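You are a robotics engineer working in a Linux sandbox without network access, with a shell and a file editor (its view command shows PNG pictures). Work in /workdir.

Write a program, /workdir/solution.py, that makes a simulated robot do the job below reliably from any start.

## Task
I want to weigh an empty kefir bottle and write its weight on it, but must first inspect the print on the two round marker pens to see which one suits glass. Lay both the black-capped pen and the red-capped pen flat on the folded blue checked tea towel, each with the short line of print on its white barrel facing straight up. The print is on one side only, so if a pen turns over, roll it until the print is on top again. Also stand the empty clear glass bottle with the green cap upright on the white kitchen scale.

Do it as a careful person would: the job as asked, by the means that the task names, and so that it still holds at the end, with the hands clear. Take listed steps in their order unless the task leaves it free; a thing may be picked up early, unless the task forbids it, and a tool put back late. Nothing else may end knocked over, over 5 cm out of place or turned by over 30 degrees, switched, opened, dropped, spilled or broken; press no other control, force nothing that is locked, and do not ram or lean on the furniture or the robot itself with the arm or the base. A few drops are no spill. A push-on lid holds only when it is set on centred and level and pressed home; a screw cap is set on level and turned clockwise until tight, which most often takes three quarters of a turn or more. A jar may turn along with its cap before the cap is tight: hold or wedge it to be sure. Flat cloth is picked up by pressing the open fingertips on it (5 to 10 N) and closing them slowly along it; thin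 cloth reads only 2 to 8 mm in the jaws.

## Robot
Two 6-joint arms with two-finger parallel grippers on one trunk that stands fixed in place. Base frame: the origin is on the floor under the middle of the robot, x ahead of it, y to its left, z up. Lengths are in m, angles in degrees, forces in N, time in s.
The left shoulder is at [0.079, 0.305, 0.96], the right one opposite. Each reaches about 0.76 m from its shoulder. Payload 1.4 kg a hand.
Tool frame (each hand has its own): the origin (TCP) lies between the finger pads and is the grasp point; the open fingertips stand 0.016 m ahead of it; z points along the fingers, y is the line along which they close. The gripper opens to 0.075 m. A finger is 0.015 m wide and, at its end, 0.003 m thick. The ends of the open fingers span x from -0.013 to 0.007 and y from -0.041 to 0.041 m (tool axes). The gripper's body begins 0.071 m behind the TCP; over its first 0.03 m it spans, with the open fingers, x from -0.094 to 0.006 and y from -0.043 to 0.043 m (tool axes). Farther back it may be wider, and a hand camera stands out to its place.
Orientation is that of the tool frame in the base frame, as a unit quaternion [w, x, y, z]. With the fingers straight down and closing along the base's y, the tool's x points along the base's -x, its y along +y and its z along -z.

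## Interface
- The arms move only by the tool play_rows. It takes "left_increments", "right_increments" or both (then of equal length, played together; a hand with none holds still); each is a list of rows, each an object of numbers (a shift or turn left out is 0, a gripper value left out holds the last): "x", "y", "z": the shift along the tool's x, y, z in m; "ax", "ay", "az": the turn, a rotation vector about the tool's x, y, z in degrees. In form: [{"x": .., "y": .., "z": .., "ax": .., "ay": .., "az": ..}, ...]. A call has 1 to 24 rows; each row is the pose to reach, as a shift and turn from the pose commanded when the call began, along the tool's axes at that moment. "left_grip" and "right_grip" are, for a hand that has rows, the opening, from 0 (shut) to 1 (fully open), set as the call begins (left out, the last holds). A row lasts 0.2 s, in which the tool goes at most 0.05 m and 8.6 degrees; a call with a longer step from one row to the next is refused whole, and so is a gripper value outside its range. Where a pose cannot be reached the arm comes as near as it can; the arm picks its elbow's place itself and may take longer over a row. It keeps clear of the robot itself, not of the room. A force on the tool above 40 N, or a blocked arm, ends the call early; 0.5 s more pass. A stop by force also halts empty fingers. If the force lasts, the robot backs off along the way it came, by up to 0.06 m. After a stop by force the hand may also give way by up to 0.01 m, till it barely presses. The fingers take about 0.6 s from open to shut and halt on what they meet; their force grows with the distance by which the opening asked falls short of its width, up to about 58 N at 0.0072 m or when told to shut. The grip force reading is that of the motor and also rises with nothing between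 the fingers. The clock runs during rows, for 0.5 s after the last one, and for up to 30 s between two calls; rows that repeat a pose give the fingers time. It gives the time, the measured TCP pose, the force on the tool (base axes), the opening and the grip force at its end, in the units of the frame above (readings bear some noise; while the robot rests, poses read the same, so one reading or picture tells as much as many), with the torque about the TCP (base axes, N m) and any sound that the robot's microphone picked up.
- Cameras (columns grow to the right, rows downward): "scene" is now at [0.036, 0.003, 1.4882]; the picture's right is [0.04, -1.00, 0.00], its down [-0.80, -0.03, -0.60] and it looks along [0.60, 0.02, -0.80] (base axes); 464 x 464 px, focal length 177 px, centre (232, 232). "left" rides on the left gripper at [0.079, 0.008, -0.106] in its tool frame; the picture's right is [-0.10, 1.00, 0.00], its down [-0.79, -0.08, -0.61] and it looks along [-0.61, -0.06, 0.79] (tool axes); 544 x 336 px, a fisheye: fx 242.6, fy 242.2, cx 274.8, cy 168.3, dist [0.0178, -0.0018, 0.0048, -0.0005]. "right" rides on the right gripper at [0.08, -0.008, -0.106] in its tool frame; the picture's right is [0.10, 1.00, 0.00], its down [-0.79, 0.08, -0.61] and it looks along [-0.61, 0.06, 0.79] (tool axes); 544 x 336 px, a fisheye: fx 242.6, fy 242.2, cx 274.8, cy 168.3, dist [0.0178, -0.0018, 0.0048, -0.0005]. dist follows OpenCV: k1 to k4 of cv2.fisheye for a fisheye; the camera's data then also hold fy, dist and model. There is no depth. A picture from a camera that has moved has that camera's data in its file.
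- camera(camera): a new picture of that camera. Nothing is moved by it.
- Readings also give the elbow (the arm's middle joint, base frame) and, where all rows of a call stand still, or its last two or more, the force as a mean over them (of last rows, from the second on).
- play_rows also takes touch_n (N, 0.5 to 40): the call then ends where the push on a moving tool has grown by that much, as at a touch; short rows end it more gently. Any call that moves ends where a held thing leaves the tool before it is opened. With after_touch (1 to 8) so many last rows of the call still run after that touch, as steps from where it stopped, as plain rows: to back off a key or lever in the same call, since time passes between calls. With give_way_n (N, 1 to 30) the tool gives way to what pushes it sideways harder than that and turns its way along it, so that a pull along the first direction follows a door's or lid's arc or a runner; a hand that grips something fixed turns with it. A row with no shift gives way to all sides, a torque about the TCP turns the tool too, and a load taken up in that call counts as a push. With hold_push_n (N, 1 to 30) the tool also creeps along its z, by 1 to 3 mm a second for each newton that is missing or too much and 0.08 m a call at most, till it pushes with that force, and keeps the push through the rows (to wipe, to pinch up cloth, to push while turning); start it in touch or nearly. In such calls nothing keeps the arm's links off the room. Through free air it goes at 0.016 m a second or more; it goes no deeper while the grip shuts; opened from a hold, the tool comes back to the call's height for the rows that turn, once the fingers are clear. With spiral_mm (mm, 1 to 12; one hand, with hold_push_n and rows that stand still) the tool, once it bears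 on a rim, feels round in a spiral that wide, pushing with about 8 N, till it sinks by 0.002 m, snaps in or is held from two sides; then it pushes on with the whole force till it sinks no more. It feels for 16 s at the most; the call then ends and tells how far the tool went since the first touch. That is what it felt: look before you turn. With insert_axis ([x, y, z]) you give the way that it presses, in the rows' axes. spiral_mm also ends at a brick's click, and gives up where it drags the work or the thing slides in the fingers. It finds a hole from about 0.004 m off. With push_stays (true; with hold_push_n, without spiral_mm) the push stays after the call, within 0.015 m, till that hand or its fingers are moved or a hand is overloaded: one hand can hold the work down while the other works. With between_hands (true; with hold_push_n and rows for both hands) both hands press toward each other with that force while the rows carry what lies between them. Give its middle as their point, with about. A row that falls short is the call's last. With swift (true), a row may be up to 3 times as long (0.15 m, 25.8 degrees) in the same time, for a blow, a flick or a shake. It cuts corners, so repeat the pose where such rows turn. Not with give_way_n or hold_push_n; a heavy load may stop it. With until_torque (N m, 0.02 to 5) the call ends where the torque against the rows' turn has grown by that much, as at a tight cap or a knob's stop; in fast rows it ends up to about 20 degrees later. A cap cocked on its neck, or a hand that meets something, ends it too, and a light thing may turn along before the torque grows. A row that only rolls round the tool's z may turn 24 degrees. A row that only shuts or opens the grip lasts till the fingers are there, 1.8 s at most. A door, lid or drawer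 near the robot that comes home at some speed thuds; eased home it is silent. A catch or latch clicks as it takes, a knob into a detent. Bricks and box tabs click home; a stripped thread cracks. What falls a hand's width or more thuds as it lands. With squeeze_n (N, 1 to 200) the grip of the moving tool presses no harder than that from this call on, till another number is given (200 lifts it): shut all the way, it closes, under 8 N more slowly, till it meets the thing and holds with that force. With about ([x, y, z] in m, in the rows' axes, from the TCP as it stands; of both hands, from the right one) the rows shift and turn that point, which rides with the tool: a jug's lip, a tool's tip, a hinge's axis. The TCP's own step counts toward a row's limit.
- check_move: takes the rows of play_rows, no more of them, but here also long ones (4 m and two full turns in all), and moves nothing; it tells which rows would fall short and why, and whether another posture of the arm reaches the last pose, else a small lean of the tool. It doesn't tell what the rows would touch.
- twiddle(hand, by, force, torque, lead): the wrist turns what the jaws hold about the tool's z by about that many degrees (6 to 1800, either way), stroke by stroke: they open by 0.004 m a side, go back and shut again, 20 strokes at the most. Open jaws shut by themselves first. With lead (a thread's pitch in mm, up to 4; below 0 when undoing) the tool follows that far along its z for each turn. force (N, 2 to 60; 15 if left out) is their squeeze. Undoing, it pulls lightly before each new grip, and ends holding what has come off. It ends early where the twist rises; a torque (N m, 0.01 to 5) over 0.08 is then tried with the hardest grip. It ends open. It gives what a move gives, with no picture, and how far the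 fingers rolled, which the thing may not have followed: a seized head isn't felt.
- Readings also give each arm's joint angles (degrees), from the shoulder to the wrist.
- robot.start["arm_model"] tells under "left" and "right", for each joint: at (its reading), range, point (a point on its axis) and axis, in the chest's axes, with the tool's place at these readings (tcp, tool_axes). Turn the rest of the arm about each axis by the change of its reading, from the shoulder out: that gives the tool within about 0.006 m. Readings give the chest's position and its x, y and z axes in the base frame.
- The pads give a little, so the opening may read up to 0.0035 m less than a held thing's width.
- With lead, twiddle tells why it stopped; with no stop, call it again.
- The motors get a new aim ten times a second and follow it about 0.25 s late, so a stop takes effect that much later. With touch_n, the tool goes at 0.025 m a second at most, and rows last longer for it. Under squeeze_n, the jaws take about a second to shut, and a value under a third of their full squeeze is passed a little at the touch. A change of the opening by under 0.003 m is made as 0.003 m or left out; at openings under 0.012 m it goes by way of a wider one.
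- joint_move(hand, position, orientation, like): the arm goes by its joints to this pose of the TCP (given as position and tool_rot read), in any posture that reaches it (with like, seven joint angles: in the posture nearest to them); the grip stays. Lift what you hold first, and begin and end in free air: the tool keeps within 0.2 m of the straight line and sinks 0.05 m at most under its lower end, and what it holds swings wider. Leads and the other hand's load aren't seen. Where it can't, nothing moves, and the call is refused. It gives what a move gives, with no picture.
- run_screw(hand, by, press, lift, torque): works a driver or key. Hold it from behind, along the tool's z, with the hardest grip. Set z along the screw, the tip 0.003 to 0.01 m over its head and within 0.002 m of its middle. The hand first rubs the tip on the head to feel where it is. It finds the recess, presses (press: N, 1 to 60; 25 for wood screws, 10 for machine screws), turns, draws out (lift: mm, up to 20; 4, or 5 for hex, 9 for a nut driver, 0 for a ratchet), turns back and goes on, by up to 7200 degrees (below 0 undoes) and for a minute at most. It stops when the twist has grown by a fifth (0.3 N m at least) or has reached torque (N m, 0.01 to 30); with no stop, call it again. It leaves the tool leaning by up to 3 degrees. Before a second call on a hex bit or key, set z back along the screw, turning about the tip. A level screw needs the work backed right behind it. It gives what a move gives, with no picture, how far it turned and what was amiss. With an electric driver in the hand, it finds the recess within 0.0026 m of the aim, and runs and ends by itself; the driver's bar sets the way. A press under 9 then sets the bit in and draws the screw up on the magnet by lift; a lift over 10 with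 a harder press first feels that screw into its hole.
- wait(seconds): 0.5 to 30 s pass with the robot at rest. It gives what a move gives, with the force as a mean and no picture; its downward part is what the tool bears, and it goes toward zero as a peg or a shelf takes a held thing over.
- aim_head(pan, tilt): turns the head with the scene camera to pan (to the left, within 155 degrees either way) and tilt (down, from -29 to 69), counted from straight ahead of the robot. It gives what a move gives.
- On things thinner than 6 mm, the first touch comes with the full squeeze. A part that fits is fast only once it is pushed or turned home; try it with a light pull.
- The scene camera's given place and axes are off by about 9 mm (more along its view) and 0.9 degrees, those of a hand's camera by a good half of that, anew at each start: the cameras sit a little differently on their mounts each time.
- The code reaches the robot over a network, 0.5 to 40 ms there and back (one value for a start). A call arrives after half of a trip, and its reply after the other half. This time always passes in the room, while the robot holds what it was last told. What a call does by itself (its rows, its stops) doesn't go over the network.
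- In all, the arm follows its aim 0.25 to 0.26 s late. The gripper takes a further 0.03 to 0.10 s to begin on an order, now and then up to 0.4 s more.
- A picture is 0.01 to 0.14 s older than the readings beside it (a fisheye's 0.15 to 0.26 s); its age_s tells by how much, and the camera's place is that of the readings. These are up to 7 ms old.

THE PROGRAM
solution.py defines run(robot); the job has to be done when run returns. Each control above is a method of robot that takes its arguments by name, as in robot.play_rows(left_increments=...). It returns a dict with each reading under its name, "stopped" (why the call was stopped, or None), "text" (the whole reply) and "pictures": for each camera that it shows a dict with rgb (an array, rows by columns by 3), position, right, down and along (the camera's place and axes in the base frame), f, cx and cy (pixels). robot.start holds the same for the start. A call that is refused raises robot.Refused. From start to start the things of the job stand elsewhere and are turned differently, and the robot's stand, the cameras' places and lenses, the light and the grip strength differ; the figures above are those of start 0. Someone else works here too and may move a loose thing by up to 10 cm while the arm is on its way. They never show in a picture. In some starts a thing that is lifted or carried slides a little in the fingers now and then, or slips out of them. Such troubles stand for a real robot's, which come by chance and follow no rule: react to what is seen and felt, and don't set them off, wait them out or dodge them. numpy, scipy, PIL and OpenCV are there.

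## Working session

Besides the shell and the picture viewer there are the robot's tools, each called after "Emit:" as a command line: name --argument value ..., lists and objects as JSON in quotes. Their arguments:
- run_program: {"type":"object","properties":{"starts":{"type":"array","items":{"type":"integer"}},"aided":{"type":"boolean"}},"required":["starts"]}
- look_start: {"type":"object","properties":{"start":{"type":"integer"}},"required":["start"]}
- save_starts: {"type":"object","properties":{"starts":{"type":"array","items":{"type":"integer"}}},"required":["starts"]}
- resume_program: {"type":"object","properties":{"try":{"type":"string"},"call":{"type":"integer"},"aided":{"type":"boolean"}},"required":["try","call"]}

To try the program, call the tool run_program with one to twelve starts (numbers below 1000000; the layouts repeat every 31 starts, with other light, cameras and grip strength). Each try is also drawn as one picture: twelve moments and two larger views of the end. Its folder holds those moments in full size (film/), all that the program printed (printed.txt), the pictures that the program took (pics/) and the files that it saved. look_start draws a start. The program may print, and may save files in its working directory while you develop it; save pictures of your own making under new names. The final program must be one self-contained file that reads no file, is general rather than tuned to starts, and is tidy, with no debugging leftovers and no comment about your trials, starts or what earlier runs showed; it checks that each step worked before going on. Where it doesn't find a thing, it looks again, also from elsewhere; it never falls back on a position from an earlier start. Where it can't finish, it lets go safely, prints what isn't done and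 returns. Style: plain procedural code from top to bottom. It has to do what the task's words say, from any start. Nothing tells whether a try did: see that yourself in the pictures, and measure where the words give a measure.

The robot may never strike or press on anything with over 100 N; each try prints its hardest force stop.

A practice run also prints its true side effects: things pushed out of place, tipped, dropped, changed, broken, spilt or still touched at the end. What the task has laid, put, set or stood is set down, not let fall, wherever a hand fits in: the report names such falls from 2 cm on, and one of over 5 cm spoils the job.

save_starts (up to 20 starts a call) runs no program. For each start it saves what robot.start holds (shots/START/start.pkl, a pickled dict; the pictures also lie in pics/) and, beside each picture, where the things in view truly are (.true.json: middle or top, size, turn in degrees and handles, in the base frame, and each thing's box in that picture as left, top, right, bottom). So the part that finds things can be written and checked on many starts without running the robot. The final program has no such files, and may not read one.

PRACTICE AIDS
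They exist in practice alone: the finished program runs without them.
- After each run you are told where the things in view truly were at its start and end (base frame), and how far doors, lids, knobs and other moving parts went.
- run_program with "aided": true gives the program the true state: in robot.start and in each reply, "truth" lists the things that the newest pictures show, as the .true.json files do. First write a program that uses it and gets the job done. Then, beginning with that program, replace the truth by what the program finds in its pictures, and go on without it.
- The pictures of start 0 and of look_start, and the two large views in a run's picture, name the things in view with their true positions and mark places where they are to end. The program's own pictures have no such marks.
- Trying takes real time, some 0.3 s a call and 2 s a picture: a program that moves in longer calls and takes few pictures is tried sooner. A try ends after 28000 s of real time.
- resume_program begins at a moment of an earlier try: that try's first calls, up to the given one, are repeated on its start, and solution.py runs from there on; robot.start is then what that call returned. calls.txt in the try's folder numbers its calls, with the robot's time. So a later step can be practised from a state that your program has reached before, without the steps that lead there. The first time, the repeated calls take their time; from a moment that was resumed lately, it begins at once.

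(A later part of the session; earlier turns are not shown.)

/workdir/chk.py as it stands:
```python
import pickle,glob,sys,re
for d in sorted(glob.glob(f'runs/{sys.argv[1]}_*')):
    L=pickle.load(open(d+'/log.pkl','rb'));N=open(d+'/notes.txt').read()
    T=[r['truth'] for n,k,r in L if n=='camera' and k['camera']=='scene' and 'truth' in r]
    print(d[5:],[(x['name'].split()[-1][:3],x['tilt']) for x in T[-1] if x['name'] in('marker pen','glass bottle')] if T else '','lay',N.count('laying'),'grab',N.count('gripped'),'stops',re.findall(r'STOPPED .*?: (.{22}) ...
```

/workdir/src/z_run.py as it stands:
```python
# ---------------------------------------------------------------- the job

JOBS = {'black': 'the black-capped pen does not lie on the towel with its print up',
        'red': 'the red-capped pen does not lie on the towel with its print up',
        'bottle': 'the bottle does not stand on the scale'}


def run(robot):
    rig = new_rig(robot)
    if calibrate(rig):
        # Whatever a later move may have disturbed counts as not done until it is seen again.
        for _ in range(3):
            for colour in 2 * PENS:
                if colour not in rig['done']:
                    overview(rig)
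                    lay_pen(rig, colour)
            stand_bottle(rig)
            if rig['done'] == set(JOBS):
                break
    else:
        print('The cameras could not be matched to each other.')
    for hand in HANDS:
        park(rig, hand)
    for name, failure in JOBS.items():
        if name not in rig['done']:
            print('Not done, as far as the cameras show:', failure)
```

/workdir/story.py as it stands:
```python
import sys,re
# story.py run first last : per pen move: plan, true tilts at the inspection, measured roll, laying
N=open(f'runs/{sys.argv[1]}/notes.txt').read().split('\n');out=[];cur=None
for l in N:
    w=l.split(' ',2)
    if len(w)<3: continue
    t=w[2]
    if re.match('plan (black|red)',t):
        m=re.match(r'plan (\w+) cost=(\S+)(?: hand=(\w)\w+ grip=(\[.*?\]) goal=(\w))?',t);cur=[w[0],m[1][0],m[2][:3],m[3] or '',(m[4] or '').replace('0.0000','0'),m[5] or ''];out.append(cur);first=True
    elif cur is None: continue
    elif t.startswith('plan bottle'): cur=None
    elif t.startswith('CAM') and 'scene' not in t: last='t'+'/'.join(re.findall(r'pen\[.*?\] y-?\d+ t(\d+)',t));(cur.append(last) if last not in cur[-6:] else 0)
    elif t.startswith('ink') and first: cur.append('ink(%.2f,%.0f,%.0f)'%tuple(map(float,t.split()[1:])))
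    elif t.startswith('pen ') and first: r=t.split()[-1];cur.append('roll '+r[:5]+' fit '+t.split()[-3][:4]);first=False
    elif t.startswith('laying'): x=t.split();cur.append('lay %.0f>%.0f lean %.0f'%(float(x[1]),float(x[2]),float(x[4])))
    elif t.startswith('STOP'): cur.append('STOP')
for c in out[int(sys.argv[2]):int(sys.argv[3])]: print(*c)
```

```bash
cd /workdir; python3 chk.py 016; for s in 134 201 202 203 204 205; do echo $s; python3 story.py 016_start$s 0 16; done
```

```text
016_start134 [('pen', 0), ('pen', 0), ('bot', 0)] lay 2 grab 0 stops ['injected drop of the p'] 1 locfail 0 ['cpu', '39.75'] {'red', 'black'}

016_start201 [('pen', 0), ('pen', 0), ('bot', 0)] lay 7 grab 0 stops ['injected drop of the p', 'injected drop of the p'] 2 locfail 0 ['cpu', '64.74'] {'black', 'red'}

016_start202 [('pen', 0), ('bot', 0)] lay 2 grab 0 stops ['injected drop of the p', 'injected drop of the p'] 2 locfail 0 ['cpu', '41.28'] {'red'}

016_start203 [('pen', 0), ('pen', 0), ('bot', 0)] lay 1 grab 0 stops ['injected drop of the p', 'injected drop of the p'] 2 locfail 0 ['cpu', '41.22'] {'red', 'black'}

016_start204 [('pen', 0), ('pen', 0), ('bot', 0)] lay 2 grab 0 stops ['injected drop of the p'] 1 locfail 0 ['cpu', '36.47'] {'red', 'black'}

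016_start205 [('pen', 0), ('pen', 0), ('bot', 0)] lay 8 grab 0 stops ['injected drop of the p', 'injected drop of the p'] 2 locfail 0 ['cpu', '66.66'] {'black', 'red'}

134
20 b 3.1 r [0 34 4 0] t t0/0 ink(0.33,15,13) roll 1.673 fit 1 STOP
46 b 2.9 r [0 34 0 0] t t0/0 ink(0.38,15,13) roll 1.159 fit 1 lay -0>0 lean -0 t1/0
78 b 1.6 r [0 38 0 0] t t0/0 ink(0.36,14,16) roll -0.50 fit 1
85 r 6.9 r [180 38 4 0] t t0/0 ink(0.29,9,-13) roll 1.624 fit 0.98 t0/1 lay -4>0 lean -0 t0/4
116 r 2.5 r [180 38 4 0] t t0/0 ink(0.43,9,5) roll -0.76 fit 0.98
123 b 2.9 r [0 38 0 0] t t0/0 ink(0.37,15,15) roll -0.19 fit 1
201
16 b 1.8 r [0 14 0 0] t t0/0 ink(0.38,15,5) roll 1.735 fit 0.71
19 b 0.8 r [0 10 0 0] t t0/0 ink(0.35,14,6) roll 1.043 fit 1 STOP
43 b 1.4 r [0 10 0 0] t t0/0 ink(0.20,16,10) roll 4.275 fit 1 t1/0 lay 1>1 lean 0
74 b 0.0 r [0 10 0 0] t t0/0 ink(0.28,16,12) roll 1.693 fit 0.95
81 r 3.1 l [0 34 0 0] t t0/0 ink(0.40,13,5) roll 0.374 fit 1 STOP
107 r 2.4 l [0 30 0 0] t t0/54 ink(0.40,-47,5) roll -58.1 fit 0.96 lay -53>28 lean 14 t0/23
145 r 1.1 r [0 14 0 0] t t0/36 ink(0.28,-30,16) roll -40.3 fit 0.98 t0/37 lay -37>38 lean 0
181 r 0.2 r [0 18 0 0] t t0/36 ink(0.29,-30,14) roll -39.1 fit 0.97 t0/37 lay -36>40 lean 0
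217 r 0.2 r [0 18 0 0] t t0/36 ink(0.21,-30,14) roll -38.9 fit 0.96 lay -36>39 lean 0
253 r 0.2 r [0 18 0 0] t t0/36 ink(0.30,-29,13) roll -38.8 fit 1 lay -36>38 lean 0
289 r 0.2 r [0 18 0 0] t t0/36 ink(0.23,-31,13) roll -38.8 fit 0.96 t0/34 lay -29>0 lean 18 t0/4
328 r 0.2 r [0 18 0 0] t t0/0 ink(0.33,9,15) roll 0.486 fit 0.98
335 b 1.0 r [0 10 0 0] t t0/0 ink(0.17,15,15) roll 2.57 fit 0.91
202
18 b 3.2 r [180 30 -4 0] t t0/0 ink(0.39,8,16) roll -0.92 fit 0.96 STOP
45 b inf   
47 r 6.1 l [0 30 -4 0] c t54/0 ink(0.39,9,-5) roll 1.011 fit 1 STOP
77 r 5.8 l [0 30 0 0] c t54/36 ink(0.43,-28,-4) roll -37.8 fit 1 t54/35 lay -34>1 lean 17 t54/2
110 r 2.6 r [0 30 0 0] t t0 ink(0.37,10,18) roll 0.487 fit 0.98 lay 0>0 lean -0
148 r 1.1 r [0 34 0 0] t t0 ink(0.40,8,16) roll -0.78 fit 1
155 b inf   
203
18 b 1.9 r [0 14 0 0] t t0/0 ink(0.36,7,15) roll -0.30 fit 1 STOP
50 b 1.3 r [0 14 0 0] t t0/0 ink(0.29,12,14) roll -0.42 fit 1
56 r 3.3 l [180 38 0 0] t t0/0 ink(0.42,9,21) roll -0.10 fit 1 STOP
82 r 2.9 l [180 34 0 0] t t0/0 ink(0.40,9,19) roll 0.461 fit 1 t0/1 lay -0>0 lean -0
113 r 1.4 r [180 22 0 0] t t0/0 ink(0.41,8,-0) roll 0.225 fit 1
121 b 1.3 r [0 10 0 0] t t0/0 ink(0.25,12,14) roll -0.22 fit 1
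204
18 b 3.2 r [180 34 0 0] t t0/0 ink(0.34,8,4) roll 0.107 fit 1 STOP
48 b 2.5 r [180 34 0 0] t t0/0 ink(0.40,15,9) roll 1.694 fit 0.98 t1/0 lay 0>0 lean -0
83 b 1.5 r [180 38 0 0] t t0/0 ink(0.36,7,7) roll -0.53 fit 0.96
90 r 2.9 r [0 34 0 0] t t0/0 ink(0.31,10,16) roll 0.753 fit 1 t0/1 lay 0>1 lean 0
122 r 1.5 r [0 38 0 0] t t0/0 ink(0.33,10,16) roll -0.11 fit 1
129 b 3.1 r [180 38 0 0] t t0/0 ink(0.33,11,9) roll -0.12 fit 0.97
205
16 b 2.2 r [180 22 0 0] t t0/0 ink(0.34,7,1) roll -0.42 fit 1 STOP
47 b 1.3 r [180 14 0 0] t t0/0 ink(0.34,13,-1) roll 1.44 fit 1 lay -0>0 lean -0 t1/0
76 b 0.1 r [180 14 0 0] t t0/0 ink(0.32,9,1) roll 0.571 fit 1
83 r 2.5 l [0 26 0 0] t t0/0 ink(0.43,10,2) roll 2.051 fit 1 STOP
109 r 2.4 l [0 26 0 0] t t0/162 ink(0.05,71,5) roll None fit 1 t0/163 lay -143>123 lean 13 t0/132
145 r 1.1 l [0 30 -4 0] t t0/145 ink(0.10,-55,11) roll None fit 1 lay -143>108 lean 18 t0/179
185 r 1.1 l [0 30 -4 0] t t0/179 ink(0.14,-60,6) roll -57.7 fit 1 t0/180 lay -53>18 lean 18 t0/145
223 r 1.1 l [0 30 -4 0] t t0/144 ink(0.15,-60,6) roll -57.6 fit 1 lay -52>18 lean 18 t0/109
264 r 1.1 l [0 30 -4 0] t t0/108 ink(0.15,-60,6) roll -58.4 fit 1 lay -53>18 lean 18 t0/73
302 r 1.1 l [0 30 -4 0] t t0/72 ink(0.25,-61,5) roll -60.8 fit 1 t0/71 lay -53>18 lean 18 t0/36
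340 r 1.1 l [0 30 -4 0] t t0/36 ink(0.54,-30,6) roll -41.0 fit 0.98 lay -35>0 lean 18 t0/1
378 r 1.1 l [0 30 -4 0] t t0/0 ink(0.42,5,5) roll -1.25 fit 1
385 b 1.2 r [180 14 0 0] t t0/0 ink(0.30,12,-0) roll 1.948 fit 0.98
```

```bash
cd /workdir && ls && wc -l src/*.py && cat build.sh && cat src/a_head.py src/b_vision.py
```

```text
__pycache__
build.sh
chk.py
dev
e.py
ev.sh
grid.py
mont.py
nb.sh
nn.sh
off.py
pics
rep.py
runs
shots
solution.py
src
start0
story.py
t1.py
t10.py
t11.py
t12.py
t13.py
t14.py
t15.py
t16.py
t17.py
t18.py
t19.py
t2.py
t20.py
t21.py
t22.py
t3.py
t4.py
t5.py
t6.py
t7.py
t8.py
t9.py
tab.py
tl.py
v
  177 src/a_head.py
  552 src/b_vision.py
  193 src/c_motion.py
  183 src/d_survey.py
  360 src/e_pens.py
  225 src/f_bottle.py
   26 src/z_run.py
 1716 total
#!/bin/bash
# ./build.sh [runfile]  : development build
cd /workdir; cat src/[a-y]_*.py ${1:-src/z_run.py} dev/harness.py > solution.py; python3 -m py_compile solution.py
"""Lays two marker pens on a tea towel, print up, and stands a glass bottle on a kitchen scale.

The head camera's picture of the speckled counter serves as a map.  Each hand picture is matched
to that map, which tells where the soft arm truly is, and the fingers in the picture tell how the
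camera sits on the hand.  Lengths are in metres and angles in degrees.  A pose is a pair of a
position and a rotation matrix.
"""
import cv2
import numpy as np
from scipy.optimize import least_squares
from scipy.spatial.transform import Rotation

# The robot
HANDS = ('left', 'right')
OUTWARD = {'left': 1, 'right': -1}
ARM_BASE = {'left': np.array([0.06, 0.3, 0.96]), 'right': np.array([0.06, -0.3, 0.96])}
SHOULDER_OUT, UPPER_ARM, FOREARM, WRIST = 0.02, 0.264, 0.2522, 0.074
ELBOW_STRAIGHT = 13.75
TOOL_OFFSET = np.array([0.044, 0.0, 0.1665])
JOINT_LOW = np.array([-100.0, -40.0, 20.0, -87.0, -87.0, -117.0])
JOINT_HIGH = np.array([100.0, 110.0, 150.0, 87.0, 87.0, 117.0])
FULL_OPENING = 0.075
FINGERTIP = np.array([0.003, 0.0, 0.016])
# A finger in the tool frame: along z, its thickness and the x of its pad's flared edge.
FINGER_Z = np.array([-0.040, -0.032, -0.024, -0.016, -0.008, 0.0, 0.008, 0.016])
FINGER_THICKNESS = np.array([0.0192, 0.016, 0.0125, 0.009, 0.0061, 0.005, 0.0038, 0.0024])
FINGER_FLARE = np.array([-0.0543, -0.0462, -0.0378, -0.0308, -0.0247, -0.0178, -0.0092, 0.0006])
# Balls (x, y, z, radius) in the tool frame that cover the hand; the last one is its camera.
HAND_BALLS = np.array([
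    [-0.010, 0.020, -0.010, 0.024], [-0.010, -0.020, -0.010, 0.024],
    [-0.040, 0.025, -0.052, 0.030], [-0.040, -0.025, -0.052, 0.030],
    [-0.074, 0.030, -0.085, 0.028], [-0.074, -0.030, -0.085, 0.028],
    [-0.012, 0.030, -0.075, 0.028], [-0.012, -0.030, -0.075, 0.028],
    [-0.052, 0.0, -0.120, 0.045], [-0.044, 0.0, -0.166, 0.042],
    [0.035, 0.0, -0.118, 0.015], [0.087, 0.0, -0.115, 0.020]])

# The things
PENS = ('black', 'red')
COUNTER_Z = 0.91
TOWEL_SIZE, TOWEL_HEIGHT = (0.161, 0.161), 0.0165
SCALE_SIZE, SCALE_HEIGHT, PAN_OFFSET = (0.22, 0.17), 0.018, 0.018
PEN_HALF, PEN_RADIUS = 0.0675, 0.0087
BARREL_FROM, BARREL_TO, BARREL_RADIUS = -0.0586, 0.0185, 0.0081
PRINT_MIDDLE, INK_OFFSET = -0.0195, 8.7
BOTTLE_RADIUS, BOTTLE_HEIGHT = 0.033, 0.229
CAP_RADIUS, CAP_LENGTH, CAP_HEIGHT = 0.018, 0.016, 0.221
BOWL_RADIUS, BOWL_HEIGHT = 0.056, 0.059
GRANITE_COLOUR = np.array([0.725, 0.625, 0.465])

# The map of the counter
CELL = 0.002
MAP_ORIGIN = np.array([0.2, -0.8])
MAP_XY = MAP_ORIGIN + CELL * np.moveaxis(np.mgrid[:400, :800], 0, -1)

UP = np.array([0.0, 0.0, 1.0])


# ---------------------------------------------------------------- geometry

def unit(v):
    return v / (np.linalg.norm(v, axis=-1, keepdims=True) + 1e-12)


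def wrap(angle):
    return (angle + 180.0) % 360.0 - 180.0


def turn(axis, angle):
    """Rotation matrices about the axis with this index, for one angle or an array of them."""
    a = np.radians(np.asarray(angle, float))
    i, j = (axis + 1) % 3, (axis + 2) % 3
    matrix = np.zeros(a.shape + (3, 3))
    matrix[..., axis, axis] = 1.0
    matrix[..., i, i] = matrix[..., j, j] = np.cos(a)
    matrix[..., j, i], matrix[..., i, j] = np.sin(a), -np.sin(a)
    return matrix


def from_rotvec(vector):
    return Rotation.from_rotvec(vector, degrees=True).as_matrix()


def to_rotvec(matrix):
    return Rotation.from_matrix(matrix).as_rotvec(degrees=True)


def apply(matrix, vector):
    return np.einsum('...ij,...j->...i', matrix, vector)


def heading_vector(heading):
    return turn(2, heading)[..., 0]


def heading_of(vector):
    return np.degrees(np.arctan2(vector[..., 1], vector[..., 0]))


def at_height(place, z):
    place = np.asarray(place, float)
    return np.concatenate([place[..., :2], np.full(place.shape[:-1] + (1,), z)], -1)


def flat_distance(a, b):
    return np.linalg.norm(a[..., :2] - b[..., :2], axis=-1)


def hand_axes(heading, tilt, lean=0.0):
    """Fingers down, then tilted ahead toward the heading, then leaned about the heading."""
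    return turn(2, heading) @ turn(0, lean) @ turn(1, 180.0 - np.asarray(tilt, float))


def inside_by(slab, points):
    """How far points lie within the outline of the towel or scale (below 0: outside)."""
    local = (points[..., :2] - slab['centre'][:2]) @ turn(2, slab['heading'])[:2, :2]
    return np.min(np.array(slab['size']) / 2 - np.abs(local), axis=-1)


def pen_points(centre, heading, count=7):
    along = np.linspace(-PEN_HALF, PEN_HALF, count)[:, None]
    return centre[..., None, :] + along * heading_vector(heading)[..., None, :]


# ---------------------------------------------------------------- kinematics

def joints_for(hand, position, axes, elbow_range=(0.0, 200.0)):
    """Joint angles for poses; the elbow stops at the end of its range if one is too far or near."""
    wrist = position - apply(axes, TOOL_OFFSET) - ARM_BASE[hand]
    swing = heading_of(wrist)
    local = turn(2, -swing) @ axes
    pitch = np.arctan2(local[..., 0, 2], local[..., 2, 2]) % (2 * np.pi)
    sideways = np.arcsin(np.clip(local[..., 1, 2], -1, 1))
    roll = np.arctan2(local[..., 1, 0], local[..., 1, 1])
    out = np.hypot(wrist[..., 0], wrist[..., 1]) - SHOULDER_OUT - WRIST * np.sin(pitch)
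    up = wrist[..., 2] - WRIST * np.cos(pitch)
    cosine = (out ** 2 + up ** 2 - UPPER_ARM ** 2 - FOREARM ** 2) / (2 * UPPER_ARM * FOREARM)
    bend = np.clip(np.arccos(np.clip(cosine, -1, 1)),
                   *np.radians(np.array(elbow_range) - ELBOW_STRAIGHT))
    shoulder = np.arctan2(out, up) - np.arctan2(FOREARM * np.sin(bend),
                                                UPPER_ARM + FOREARM * np.cos(bend))
    angles = [np.radians(swing), shoulder, bend, pitch - shoulder - bend, sideways, roll]
    return np.degrees(np.stack(angles, -1)) + [0, 0, ELBOW_STRAIGHT, -ELBOW_STRAIGHT, 0, 0]


def arm_chain(hand, joints):
    """The shoulder, the elbow and the two wrist points, and the axes of the last wrist link."""
    swing = turn(2, joints[..., 0])
    points = [ARM_BASE[hand] + SHOULDER_OUT * swing[..., 0]]
    slopes = np.cumsum(joints[..., 1:4], -1) - [0, ELBOW_STRAIGHT, 0]
    for i, length in enumerate((UPPER_ARM, FOREARM, WRIST)):
        link = swing @ turn(1, slopes[..., i])
        points.append(points[-1] + length * link[..., 2])
    return points, link


def pose_for(hand, joints):
    points, link = arm_chain(hand, joints)
    axes = link @ turn(0, -joints[..., 4]) @ turn(2, joints[..., 5])
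    return points[-1] + apply(axes, TOOL_OFFSET), axes


def joint_margin(hand, position, axes):
    """Degrees that are left to the nearest joint limit (below 0: out of reach)."""
    joints = joints_for(hand, position, axes)
    return np.minimum(joints - JOINT_LOW, JOINT_HIGH - joints).min(-1)


def arm_balls(hand, position, axes):
    """Middles and radii of balls that cover the hand and the arm."""
    (shoulder, elbow, wrist, hub), link = arm_chain(hand, joints_for(hand, position, axes))
    arm = [hub + 0.065 * link[..., 0], wrist + 0.04 * link[..., 0]]
    arm += [wrist + share * (elbow - wrist) for share in np.linspace(0, 1, 6)]
    arm += [elbow + share * (shoulder - elbow) for share in (0.2, 0.4, 0.6, 0.8)]
    on_hand = position[..., None, :] + apply(axes[..., None, :, :], HAND_BALLS[:, :3])
    radii = np.r_[HAND_BALLS[:, 3], np.full(len(arm), 0.04)]
    return np.concatenate([on_hand, np.stack(arm, -2)], -2), radii


# ---------------------------------------------------------------- pictures

def fisheye_radius(view, angle):
    return angle * np.polyval(np.r_[view['dist'][::-1], 1.0], angle ** 2)


def project(view, points):
    local = (points - view['place']) @ view['axes']
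    if view['dist'] is None:
        factor = 1.0 / np.maximum(local[..., 2], 1e-6)
    else:
        radius = np.hypot(local[..., 0], local[..., 1]) + 1e-12
        factor = fisheye_radius(view, np.minimum(np.arctan2(radius, local[..., 2]), 2.0)) / radius
    return view['centre'] + view['focal'] * local[..., :2] * factor[..., None]


def ray_through(view, pixel):
    flat = (pixel - view['centre']) / view['focal']
    if view['dist'] is None:
        return view['axes'] @ unit(np.r_[flat, 1.0])
    angles = np.linspace(0.0, 1.6, 200)
    angle = np.interp(np.linalg.norm(flat), fisheye_radius(view, angles), angles)
    return view['axes'] @ np.r_[np.sin(angle) * unit(flat), np.cos(angle)]


def sample(image, pixels):
    return cv2.remap(image, np.clip(pixels, -9, 9999).astype(np.float32), None, cv2.INTER_LINEAR)


def blur(image, sigma):
    return cv2.GaussianBlur(image.astype(np.float32), (0, 0), sigma)


def morph(mask, operation, width):
    kernel = cv2.getStructuringElement(cv2.MORPH_ELLIPSE, (width, width))
    return cv2.morphologyEx(mask.astype(np.float32), operation, kernel)


def ramp(value, zero, one):
    return np.clip((value - zero) / (one - zero), 0.0, 1.0)


def colour_classes(image):
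    """For each colour that matters, how well each pixel fits it (0 to 1)."""
    r, g, b = image[..., 0], image[..., 1], image[..., 2]
    yellowness, redness = (r - b) / (r + b + 0.1), (r - g) / (r + g + 0.1)
    return {
        'granite': (ramp(yellowness, 0.09, 0.14) * ramp(redness, 0.25, 0.18)
                    * ramp(redness, -0.04, 0.0) * ramp(r, 0.18, 0.26)),
        'white': ramp(np.abs(yellowness), 0.16, 0.07) * ramp(image.min(-1), 0.32, 0.5),
        'black': ramp(image.max(-1), 0.45, 0.3) * ramp(np.abs(r - b), 0.15, 0.07),
        'red': ramp(redness, 0.17, 0.3) * ramp(r, 0.2, 0.35),
        'blue': ramp(yellowness, -0.06, -0.16) * ramp(b - g, 0.0, 0.05),
        'green': ramp((g - r) / (g + 0.1), 0.02, 0.13) * ramp((g - b) / (g + 0.1), -0.05, 0.01)}


def from_above(view, z, steepness=0.2):
    """The picture as it lies on the level plane at z, in the map's cells, and where it holds."""
    points = at_height(MAP_XY, z)
    pixels = project(view, points)
    drop = (view['place'][2] - z) / np.linalg.norm(points - view['place'], axis=-1)
    seen = (sample(view['clear'], pixels) > 0.99) & (drop > steepness)
    return sample(view['image'], pixels), seen.astype(np.float32)


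def map_value(layer, points):
    cells = np.round((points[..., :2] - MAP_ORIGIN) / CELL).astype(int)
    cells = np.clip(cells, 0, np.array(layer.shape) - 1)
    return layer[cells[..., 0], cells[..., 1]]


def unhidden_pixels(rig, name, view):
    """A mask of the pixels that show the room, not the robot or the rim of the lens."""
    clear = np.ones(view['image'].shape[:2], np.float32)
    for hand in HANDS:
        position, axes = true_pose(rig, hand)
        if hand == name:
            gap = rig['now'][hand + '_opening'] / 2 - 0.001
            parts = [[(x, y, z) for x in (0.008, -0.094) for y in (-0.05, 0.0, 0.05)
                      for z in (-0.058, -0.11)]]
            for side in (-1, 1):
                parts.append([(x, side * (gap + y), z) for x, y, z in (
                    (0.008, 0.0, 0.017), (0.008, 0.004, 0.017), (-0.002, 0.0, 0.017),
                    (0.008, 0.026, -0.06), (0.008, 0.01, -0.08), (-0.09, 0.0, -0.07))])
            for part in parts:
                corners = project(view, position + np.array(part) @ axes.T).astype(np.int32)
                cv2.fillConvexPoly(clear, cv2.convexHull(corners), 0.0)
            rows, columns = np.indices(clear.shape)
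            from_centre = np.hypot(columns - view['centre'][0], rows - view['centre'][1])
            clear[from_centre > 1.09 * view['focal'][0]] = 0.0
            continue
        ball = unit(np.mgrid[-1:2, -1:2, -1:2].reshape(3, -1).T)
        for middle, radius in zip(*arm_balls(hand, position, axes)):
            if (middle - view['place']) @ view['axes'][:, 2] > radius + 0.02:
                corners = project(view, middle + (radius + 0.01) * ball).astype(np.int32)
                cv2.fillConvexPoly(clear, cv2.convexHull(corners), 0.0)
    return clear


def make_view(rig, name, picture):
    """A picture in balanced colours, with the best known place of its camera."""
    place = np.array(picture['position'], float)
    axes = np.array([picture['right'], picture['down'], picture['along']], float).T
    axes = from_rotvec(to_rotvec(axes))
    if name == 'scene':
        place, axes = rig['mount'].setdefault(name, (place, axes))
    else:
        position, tool = read_pose(rig, name)
        mount = rig['mount'].setdefault(name, (tool.T @ (place - position), tool.T @ axes))
        position, tool = true_pose(rig, name)
        place, axes = position + tool @ mount[0], tool @ mount[1]
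    gain = rig['gain'].get(name, 1 / 255)
    view = {'place': place, 'axes': axes, 'dist': picture.get('dist'),
            'focal': np.array([picture['f'], picture.get('fy', picture['f'])]),
            'centre': np.array([picture['cx'], picture['cy']]) - 0.5,
            'image': np.minimum(picture['rgb'] * gain, 255 * np.min(gain)).astype(np.float32)}
    view['clear'] = unhidden_pixels(rig, name, view)
    return view


def balance_colours(rig, name, picture):
    """Sets the camera's gains so that the counter has its usual colour and white is 1."""
    rig['gain'][name] = 1.0
    image, seen = from_above(make_view(rig, name, picture), COUNTER_Z, 0.3)
    middle = (np.abs(MAP_XY[..., 0] - 0.63) < 0.22) & (np.abs(MAP_XY[..., 1]) < 0.6)
    colours = image[middle & (seen > 0)]
    gain = GRANITE_COLOUR / np.median(colours, 0)
    granite = colour_classes(colours * gain)['granite'] > 0.5
    rig['gain'][name] = GRANITE_COLOUR / np.median(colours[granite], 0)


def fit_outline(image, clear, outline, spread, reaches):
    """Fits the parameters of a model to the edges of a shape that is brighter than its ground.

    outline(parameters) gives pixels on the edge, pixels a little farther along it and pixels
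    inside.  spread tells how far each parameter is expected to be from 0, and reaches how many
    pixels are searched in each round.  Returns the parameters and the share of edges that fit.
    """
    spread = np.r_[spread, 0.5]
    values = np.zeros(len(spread))
    for reach in reaches:
        edge, ahead, inside = outline(values[:-1])
        inward = unit(ahead - edge) @ np.array([[0.0, 1.0], [-1.0, 0.0]])
        inward *= np.sign(((inside - edge) * inward).sum(1))[:, None]
        steps = np.arange(-reach, reach + 0.01, 0.2)
        probes = edge[:, None] + steps[:, None] * inward[:, None]
        rise = sample(image, probes + inward[:, None]) - sample(image, probes - inward[:, None])
< truncated lines 382-493 >
... 6)):
        matches = match_speckles(rig, view, reach, stride)
        if matches is None:
            if reach > 5:
                continue
            note('locate failed', hand)  # DEV
            return dict(first, matches=None)

        def moved(values):
            return first['place'] + values[:3], from_rotvec(values[3:]) @ first['axes']

        def misses(values):
            gaps = on_counter(*moved(values), matches[0]) - matches[1][:, :2]
            return np.r_[gaps.ravel() / 0.001, values / spread]

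        place, axes = moved(least_squares(misses, np.zeros(6), x_scale=spread, loss='soft_l1').x)
        view = dict(view, place=place, axes=axes, matches=matches)
    position, tool = read_pose(rig, hand)
    true_tool = view['axes'] @ rig['mount'][hand][1].T
    true_position = view['place'] - true_tool @ rig['mount'][hand][0]
    rig['error'][hand] = (true_position - position, tool.T @ true_tool)
    note('locate', hand, len(matches[0]), rig['error'][hand][0] * 1e3, to_rotvec(rig['error'][hand][1]))  # DEV
    return view


def level_head_camera(rig, views):
    """Corrects the slant of the head camera so that its map agrees with the hands' views."""
    place, axes = rig['mount']['scene']

    def misses(values):
        head = from_rotvec([values[0], values[1], 0.0]) @ axes
        gaps = [values[:2]]
        for view, change in zip(views, values[2:].reshape(-1, 6)):
            rays, points = view['matches']
            seen = on_counter(view['place'] + 0.01 * change[:3],
                              from_rotvec(change[3:]) @ view['axes'], rays)
            local = (at_height(seen, COUNTER_Z) - place) @ head
            gaps.append((unit(local) - unit((points - place) @ axes)).ravel() / 0.001)
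        return np.concatenate(gaps)

    values = least_squares(misses, np.zeros(2 + 6 * len(views)), loss='soft_l1').x
    note('level', values[:2])  # DEV
    rig['mount']['scene'] = (place, from_rotvec([values[0], values[1], 0.0]) @ axes)


# ---------------------------------------------------------------- finding things

def best_placement(layers, headings, score_of, near, reach):
    """Tries a pattern at all cells near a place and all headings: score, place and heading.

    score_of gets a function that gives a layer's mean over a box (from, to along the heading,
    from, to across it) for each cell.
    """
    half = int((reach + 0.12) / CELL)
    offsets = CELL * np.moveaxis(np.mgrid[-half:half + 1, -half:half + 1], 0, -1)
    in_reach = np.linalg.norm(offsets, axis=-1) <= reach
    best = (-np.inf, None, None)
    for heading in headings:
        places = near[:2] + offsets @ turn(2, heading)[:2, :2].T
        cells = ((places - MAP_ORIGIN) / CELL)[..., ::-1].astype(np.float32)
        turned = {name: cv2.remap(layer.astype(np.float32), cells, None, cv2.INTER_LINEAR)
                  for name, layer in layers.items()}

        def box(name, x0, x1, y0, y1):
            size = [2 * int(span / CELL / 2) + 1 for span in (y1 - y0, x1 - x0)]
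            shift = [-round((low + high) / 2 / CELL) for low, high in ((x0, x1), (y0, y1))]
            return np.roll(cv2.blur(turned[name], size), shift, (0, 1))

        score = np.where(in_reach, blur(score_of(box), 1.0), -1.0)
        cell = np.unravel_index(score.argmax(), score.shape)
        if score[cell] > best[0]:
            best = (float(score[cell]), places[cell], float(heading))
    return best


def find_slab(views, kind, near=np.array([0.55, 0.0]), reach=0.48, least_score=0.5):
    """The towel or the scale, from views that may each show only a part of it."""
    size, height = (TOWEL_SIZE, TOWEL_HEIGHT) if kind == 'towel' else (SCALE_SIZE, SCALE_HEIGHT)
    evidence, marks = 0.0, 0.0
    for view in views:
        image, seen = from_above(view, COUNTER_Z + height * (0.55 if kind == 'towel' else 0.8), 0.3)
        classes = colour_classes(blur(image, 0.7))
        if kind == 'towel':
            own = morph(classes['blue'] * seen, cv2.MORPH_DILATE, 15) * (1 - classes['granite']) * seen
        else:
            plain = morph(classes['white'] * (1 - classes['blue']), cv2.MORPH_OPEN, 7)
            own = plain * seen
            marks = marks + ramp(image[..., 0], 0.7, 0.4) * seen
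        evidence = evidence + own - classes['granite'] * seen * (1 - own)
    layers = {'own': np.clip(evidence, -1, 1)}

    def score_of(box):
        x, y = size[0] / 2, size[1] / 2
        rims = (box('own', -x - 0.012, x + 0.012, -y - 0.012, y + 0.012)
                + box('own', -x - 0.006, x + 0.006, -y - 0.006, y + 0.006))
        return 0.6 * box('own', -x, x, -y, y) + 0.2 * rims

    _, place, heading = best_placement(layers, range(0, 90 if kind == 'towel' else 180, 10),
                                       score_of, near, reach)
    score, place, heading = best_placement(layers, heading + np.arange(-8, 9), score_of, place, 0.02)
    note('slab', kind, score, place, heading)  # DEV
    if score < least_score:
        return None
    slab = {'centre': at_height(place, COUNTER_Z + height), 'heading': heading, 'size': size}
    if kind == 'scale':
        ahead = heading_vector(heading)
        on_top = inside_by(slab, MAP_XY) > 0.012
        display_side = np.sign((marks * on_top * ((MAP_XY - place) @ ahead[:2])).sum())
        slab['pan'] = slab['centre'] - display_side * PAN_OFFSET * ahead
    return slab


def find_bowl(view):
    """The middle of the clear glass bowl, from the dark arc of its rim; None if none shows."""
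    image, seen = from_above(view, COUNTER_Z + BOWL_HEIGHT - 0.005, 0.4)
    grey = np.log(image[..., :2].mean(-1) + 0.08)
    dark = np.clip(blur(grey, 3.0) - grey, -0.2, 0.2) * seen
    offsets = CELL * np.moveaxis(np.mgrid[-32:33, -32:33], 0, -1)
    arc = (np.abs(np.linalg.norm(offsets, axis=-1) - BOWL_RADIUS + 0.003) < 0.002) & (offsets[..., 0] < 0.02)
    score = cv2.filter2D(dark, -1, arc / arc.sum())
    score *= blur(colour_classes(blur(image, 2.0))['granite'] * seen, 20.0) > 0.85
    cell = np.unravel_index(score.argmax(), score.shape)
    note('bowl', score[cell], MAP_XY[cell], (score * (flat_distance(MAP_XY, MAP_XY[cell]) > 0.04)).max())  # DEV
    return at_height(MAP_XY[cell], COUNTER_Z) if score[cell] > 0.11 else None


def spot_pen(view, colour, z, near, reach):
    """The rough place of a pen whose axis lies at height z: a white bar with a coloured end."""
    image, seen = from_above(view, z)
    classes = colour_classes(image)
    layers = {'white': classes['white'] * seen, 'cap': classes[colour] * seen,
              'other': np.maximum(classes['granite'], classes['blue']) * seen}

    def score_of(box):
        barrel = np.minimum(box('white', -0.052, -0.020, -0.004, 0.004),
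                            box('white', -0.020, 0.012, -0.004, 0.004))
        cap = box('cap', 0.026, 0.062, -0.004, 0.004)
        beside_cap = np.maximum(box('cap', 0.026, 0.062, 0.018, 0.024),
                                box('cap', 0.026, 0.062, -0.024, -0.018))
        beside_cap = np.maximum(beside_cap, box('cap', 0.090, 0.100, -0.004, 0.004))
        beside_barrel = np.minimum(box('white', -0.05, 0.01, 0.018, 0.024),
                                   box('white', -0.05, 0.01, -0.024, -0.018))
        fill = box('white', -0.06, 0.019, -0.008, 0.008) + box('cap', 0.019, 0.067, -0.008, 0.008)
        return (0.6 * np.minimum(barrel, cap - beside_cap) + 0.2 * fill - 0.25 * beside_barrel
                - 0.2 * box('other', -PEN_HALF, PEN_HALF, -0.008, 0.008))

    _, place, heading = best_placement(layers, range(0, 360, 8), score_of, near, reach)
    score, place, heading = best_placement(layers, heading + np.arange(-6, 7), score_of, place, 0.01)
    note('spot', colour, score, place, heading)  # DEV
    if score < 0.45:
        return None
    return {'centre': at_height(place, z), 'heading': heading}


def align_pen(view, colour, pen):
    """Finds in a close, slanting view where along its line the pen lies, and which way round."""
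    axis, to_eye = heading_vector(pen['heading']), view['place'] - pen['centre']
    front = 0.9 * BARREL_RADIUS * unit(to_eye - (to_eye @ axis) * axis)

    def share(name, points):
        pixels = project(view, points)
        return (colour_classes(sample(view['image'], pixels))[name] * sample(view['clear'], pixels)).mean(1)

    half = (BARREL_TO - BARREL_FROM) / 2
    middles = pen['centre'] + np.arange(-0.06, 0.06, 0.001)[:, None, None] * axis
    barrel = np.linspace(-half, half, 60)[:, None] * axis
    ends = np.outer((-1, 1), half + np.linspace(0.001, 0.008, 6)).reshape(-1, 1) * axis
    middle = middles[np.argmax(share('white', middles + front + barrel)
                               + 0.3 * share(colour, middles + front + ends)), 0]
    cap = np.outer((1, -1), half + np.linspace(0.026, 0.046, 12))[..., None] * axis
    ahead, behind = share(colour, middle + cap)
    note('align', int(behind > ahead + 0.2), (middle - pen['centre']) @ axis, np.array([ahead, behind]))  # DEV
    heading = pen['heading'] + 180.0 * (behind > ahead + 0.2)
    return {'centre': middle - (BARREL_FROM + half) * heading_vector(heading), 'heading': heading}


def barrel_edges(eye, centre, axis, stretch):
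    """Points on the outline of a pen's white barrel, farther along it, and inside it."""
    to_eye = eye - centre - ((eye - centre) @ axis) * axis
    front, side = unit(to_eye), np.cross(axis, unit(to_eye))
    radius = stretch * BARREL_RADIUS
    limb = np.arccos(radius / np.linalg.norm(to_eye))
    line, arc = np.linspace(BARREL_FROM + 0.004, BARREL_TO - 0.004, 30), np.linspace(-1, 1, 10)
    along = np.r_[line, line, np.full(10, BARREL_FROM), np.full(10, BARREL_TO)]
    around = np.r_[np.full(30, -limb), np.full(30, limb), arc, arc]
    on_line = np.arange(80) < 60

    def surface(s, a):
        return (centre + stretch * s[:, None] * axis
                + radius * (np.cos(a)[:, None] * front + np.sin(a)[:, None] * side))

    return np.array([surface(along, around),
                     surface(along + 0.001 * on_line, around + 0.05 * ~on_line),
                     surface(np.where(on_line, along, -0.02), around * ~on_line)])


def fit_barrel(view, centre, axes, spread):
    """Refines a pen's pose (x toward its cap): middle, axis, apparent size and share that fits.

    spread: of the shifts along its axes, of its turns about y and z, and of its size.
    """
    def placed(values):
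        axis = axes @ from_rotvec([0.0, values[3], values[4]])[:, 0]
        return centre + axes @ values[:3], axis, 1.0 + values[5]

    def outline(values):
        return project(view, barrel_edges(view['place'], *placed(values)))

    whiteness = blur(view['image'].min(-1), 0.7)
    values, fitting = fit_outline(whiteness, view['clear'], outline, spread, (8, 5, 3, 2))
    return placed(values) + (fitting,)


def print_roll(view, centre, axis):
    """The angle about the pen's axis from straight up to its print, or None if none shows."""
    top = unit(UP - axis[2] * axis)
    side = np.cross(axis, top)
    to_eye = view['place'] - centre
    facing = np.degrees(np.arctan2(to_eye @ side, to_eye @ top))
    angles = facing + np.arange(-66.0, 67.0, 2.0)
    along = np.arange(BARREL_FROM + 0.006, BARREL_TO - 0.005, 0.001)
    rim = np.outer(np.cos(np.radians(angles)), top) + np.outer(np.sin(np.radians(angles)), side)
    pixels = project(view, centre + along[:, None] * axis + BARREL_RADIUS * rim[:, None])
    shade = np.log(sample(np.ascontiguousarray(view['image'][..., 1]), pixels) + 0.05)
    printed, blank = np.abs(along - PRINT_MIDDLE) < 0.006, np.abs(along - PRINT_MIDDLE) > 0.015
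    slope, level = np.polyfit(along[blank], shade[:, blank].T, 1)
    ink = level + slope * along[printed].mean() - shade[:, printed].mean(1)
    ink = blur((ink - np.percentile(ink, 30))[:, None], 1.5).ravel()
    peak = ink.argmax()
    weight = np.maximum(ink - 0.4 * ink[peak], 0.0) * (np.abs(angles - angles[peak]) < 28)
    note('ink', ink[peak], angles[peak], facing)  # DEV
    if ink[peak] < 0.125:
        return None
    return float(wrap(weight @ angles / weight.sum() - INK_OFFSET))


def green_blobs(view, softness):
    """For each compact green patch: the ray to it and its distance, were it the bottle's cap."""
    green = colour_classes(blur(view['image'], softness))['green']
    green = morph(green > 0.5, cv2.MORPH_CLOSE, 3).astype(np.uint8)
    count, labels, stats, _ = cv2.connectedComponentsWithStats(green)
    blobs = []
    for label in range(1, count):
        area = stats[label, cv2.CC_STAT_AREA]
        if area < 12:
            continue
        pixels = np.argwhere(labels == label)[:, ::-1].astype(np.float32)
        middle, sides, _ = cv2.minAreaRect(pixels)
        sides = np.array(sides) + 1
        if area < 0.35 * sides.prod() or sides.max() > 3.5 * sides.min():
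            continue
        ray = ray_through(view, (middle + pixels.mean(0)) / 2)
        rim = np.array([ray_through(view, p) for p in cv2.convexHull(pixels)[:, 0]])
        width = np.ptp(rim @ unit(np.cross(ray, UP))) + 1 / view['focal'][0]
        blobs.append({'ray': ray, 'distance': 2 * CAP_RADIUS / width})
    return blobs


def cap_edges(eye, centre):
    """Points on the sides and top of the cap as seen from below, farther along, and inside."""
    limb = np.degrees(np.arccos(CAP_RADIUS / flat_distance(eye, centre)))
    side = np.linspace(-0.4, 0.4, 10) * CAP_LENGTH
    heights = np.r_[side, side, np.full(20, CAP_LENGTH / 2)]
    around = np.r_[np.full(10, -limb), np.full(10, limb), np.linspace(-limb, limb, 20)]
    on_side = np.arange(40) < 20

    def surface(height, angle):
        return (centre + height[:, None] * UP
                + CAP_RADIUS * heading_vector(heading_of(eye - centre) + angle))

    return np.array([surface(heights, around),
                     surface(heights + 0.001 * on_side, around + 2.0 * ~on_side),
                     np.tile(centre, (40, 1))])


def see_cap(view, near, reach):
    """The exact middle of the bottle's cap in a hand's view, if it is within reach of a place."""
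    guesses = [view['place'] + blob['distance'] * blob['ray'] - 0.005 * UP
               for blob in green_blobs(view, 1.3)]
    guess = min(guesses, key=lambda place: np.linalg.norm(place - near), default=near + UP)
    if np.linalg.norm(guess - near) > reach + 0.03:
        return None
    greenness = 2 * blur(view['image'][..., 1] - view['image'][..., 0], 0.7)
    shift, fitting = fit_outline(greenness, view['clear'],
                                 lambda trial: project(view, cap_edges(view['place'], guess + trial)),
                                 [0.02, 0.02, 0.02], (8, 5, 3, 2))
    note('see cap', guess + shift, 'shift', shift * 1e3, 'from near', (guess + shift - near) * 1e3, fitting)  # DEV
    miss = guess + shift - near
    if fitting < 0.4 or np.linalg.norm(miss) > reach or abs(miss[2]) > 0.035:
        return None
    return guess + shift
```

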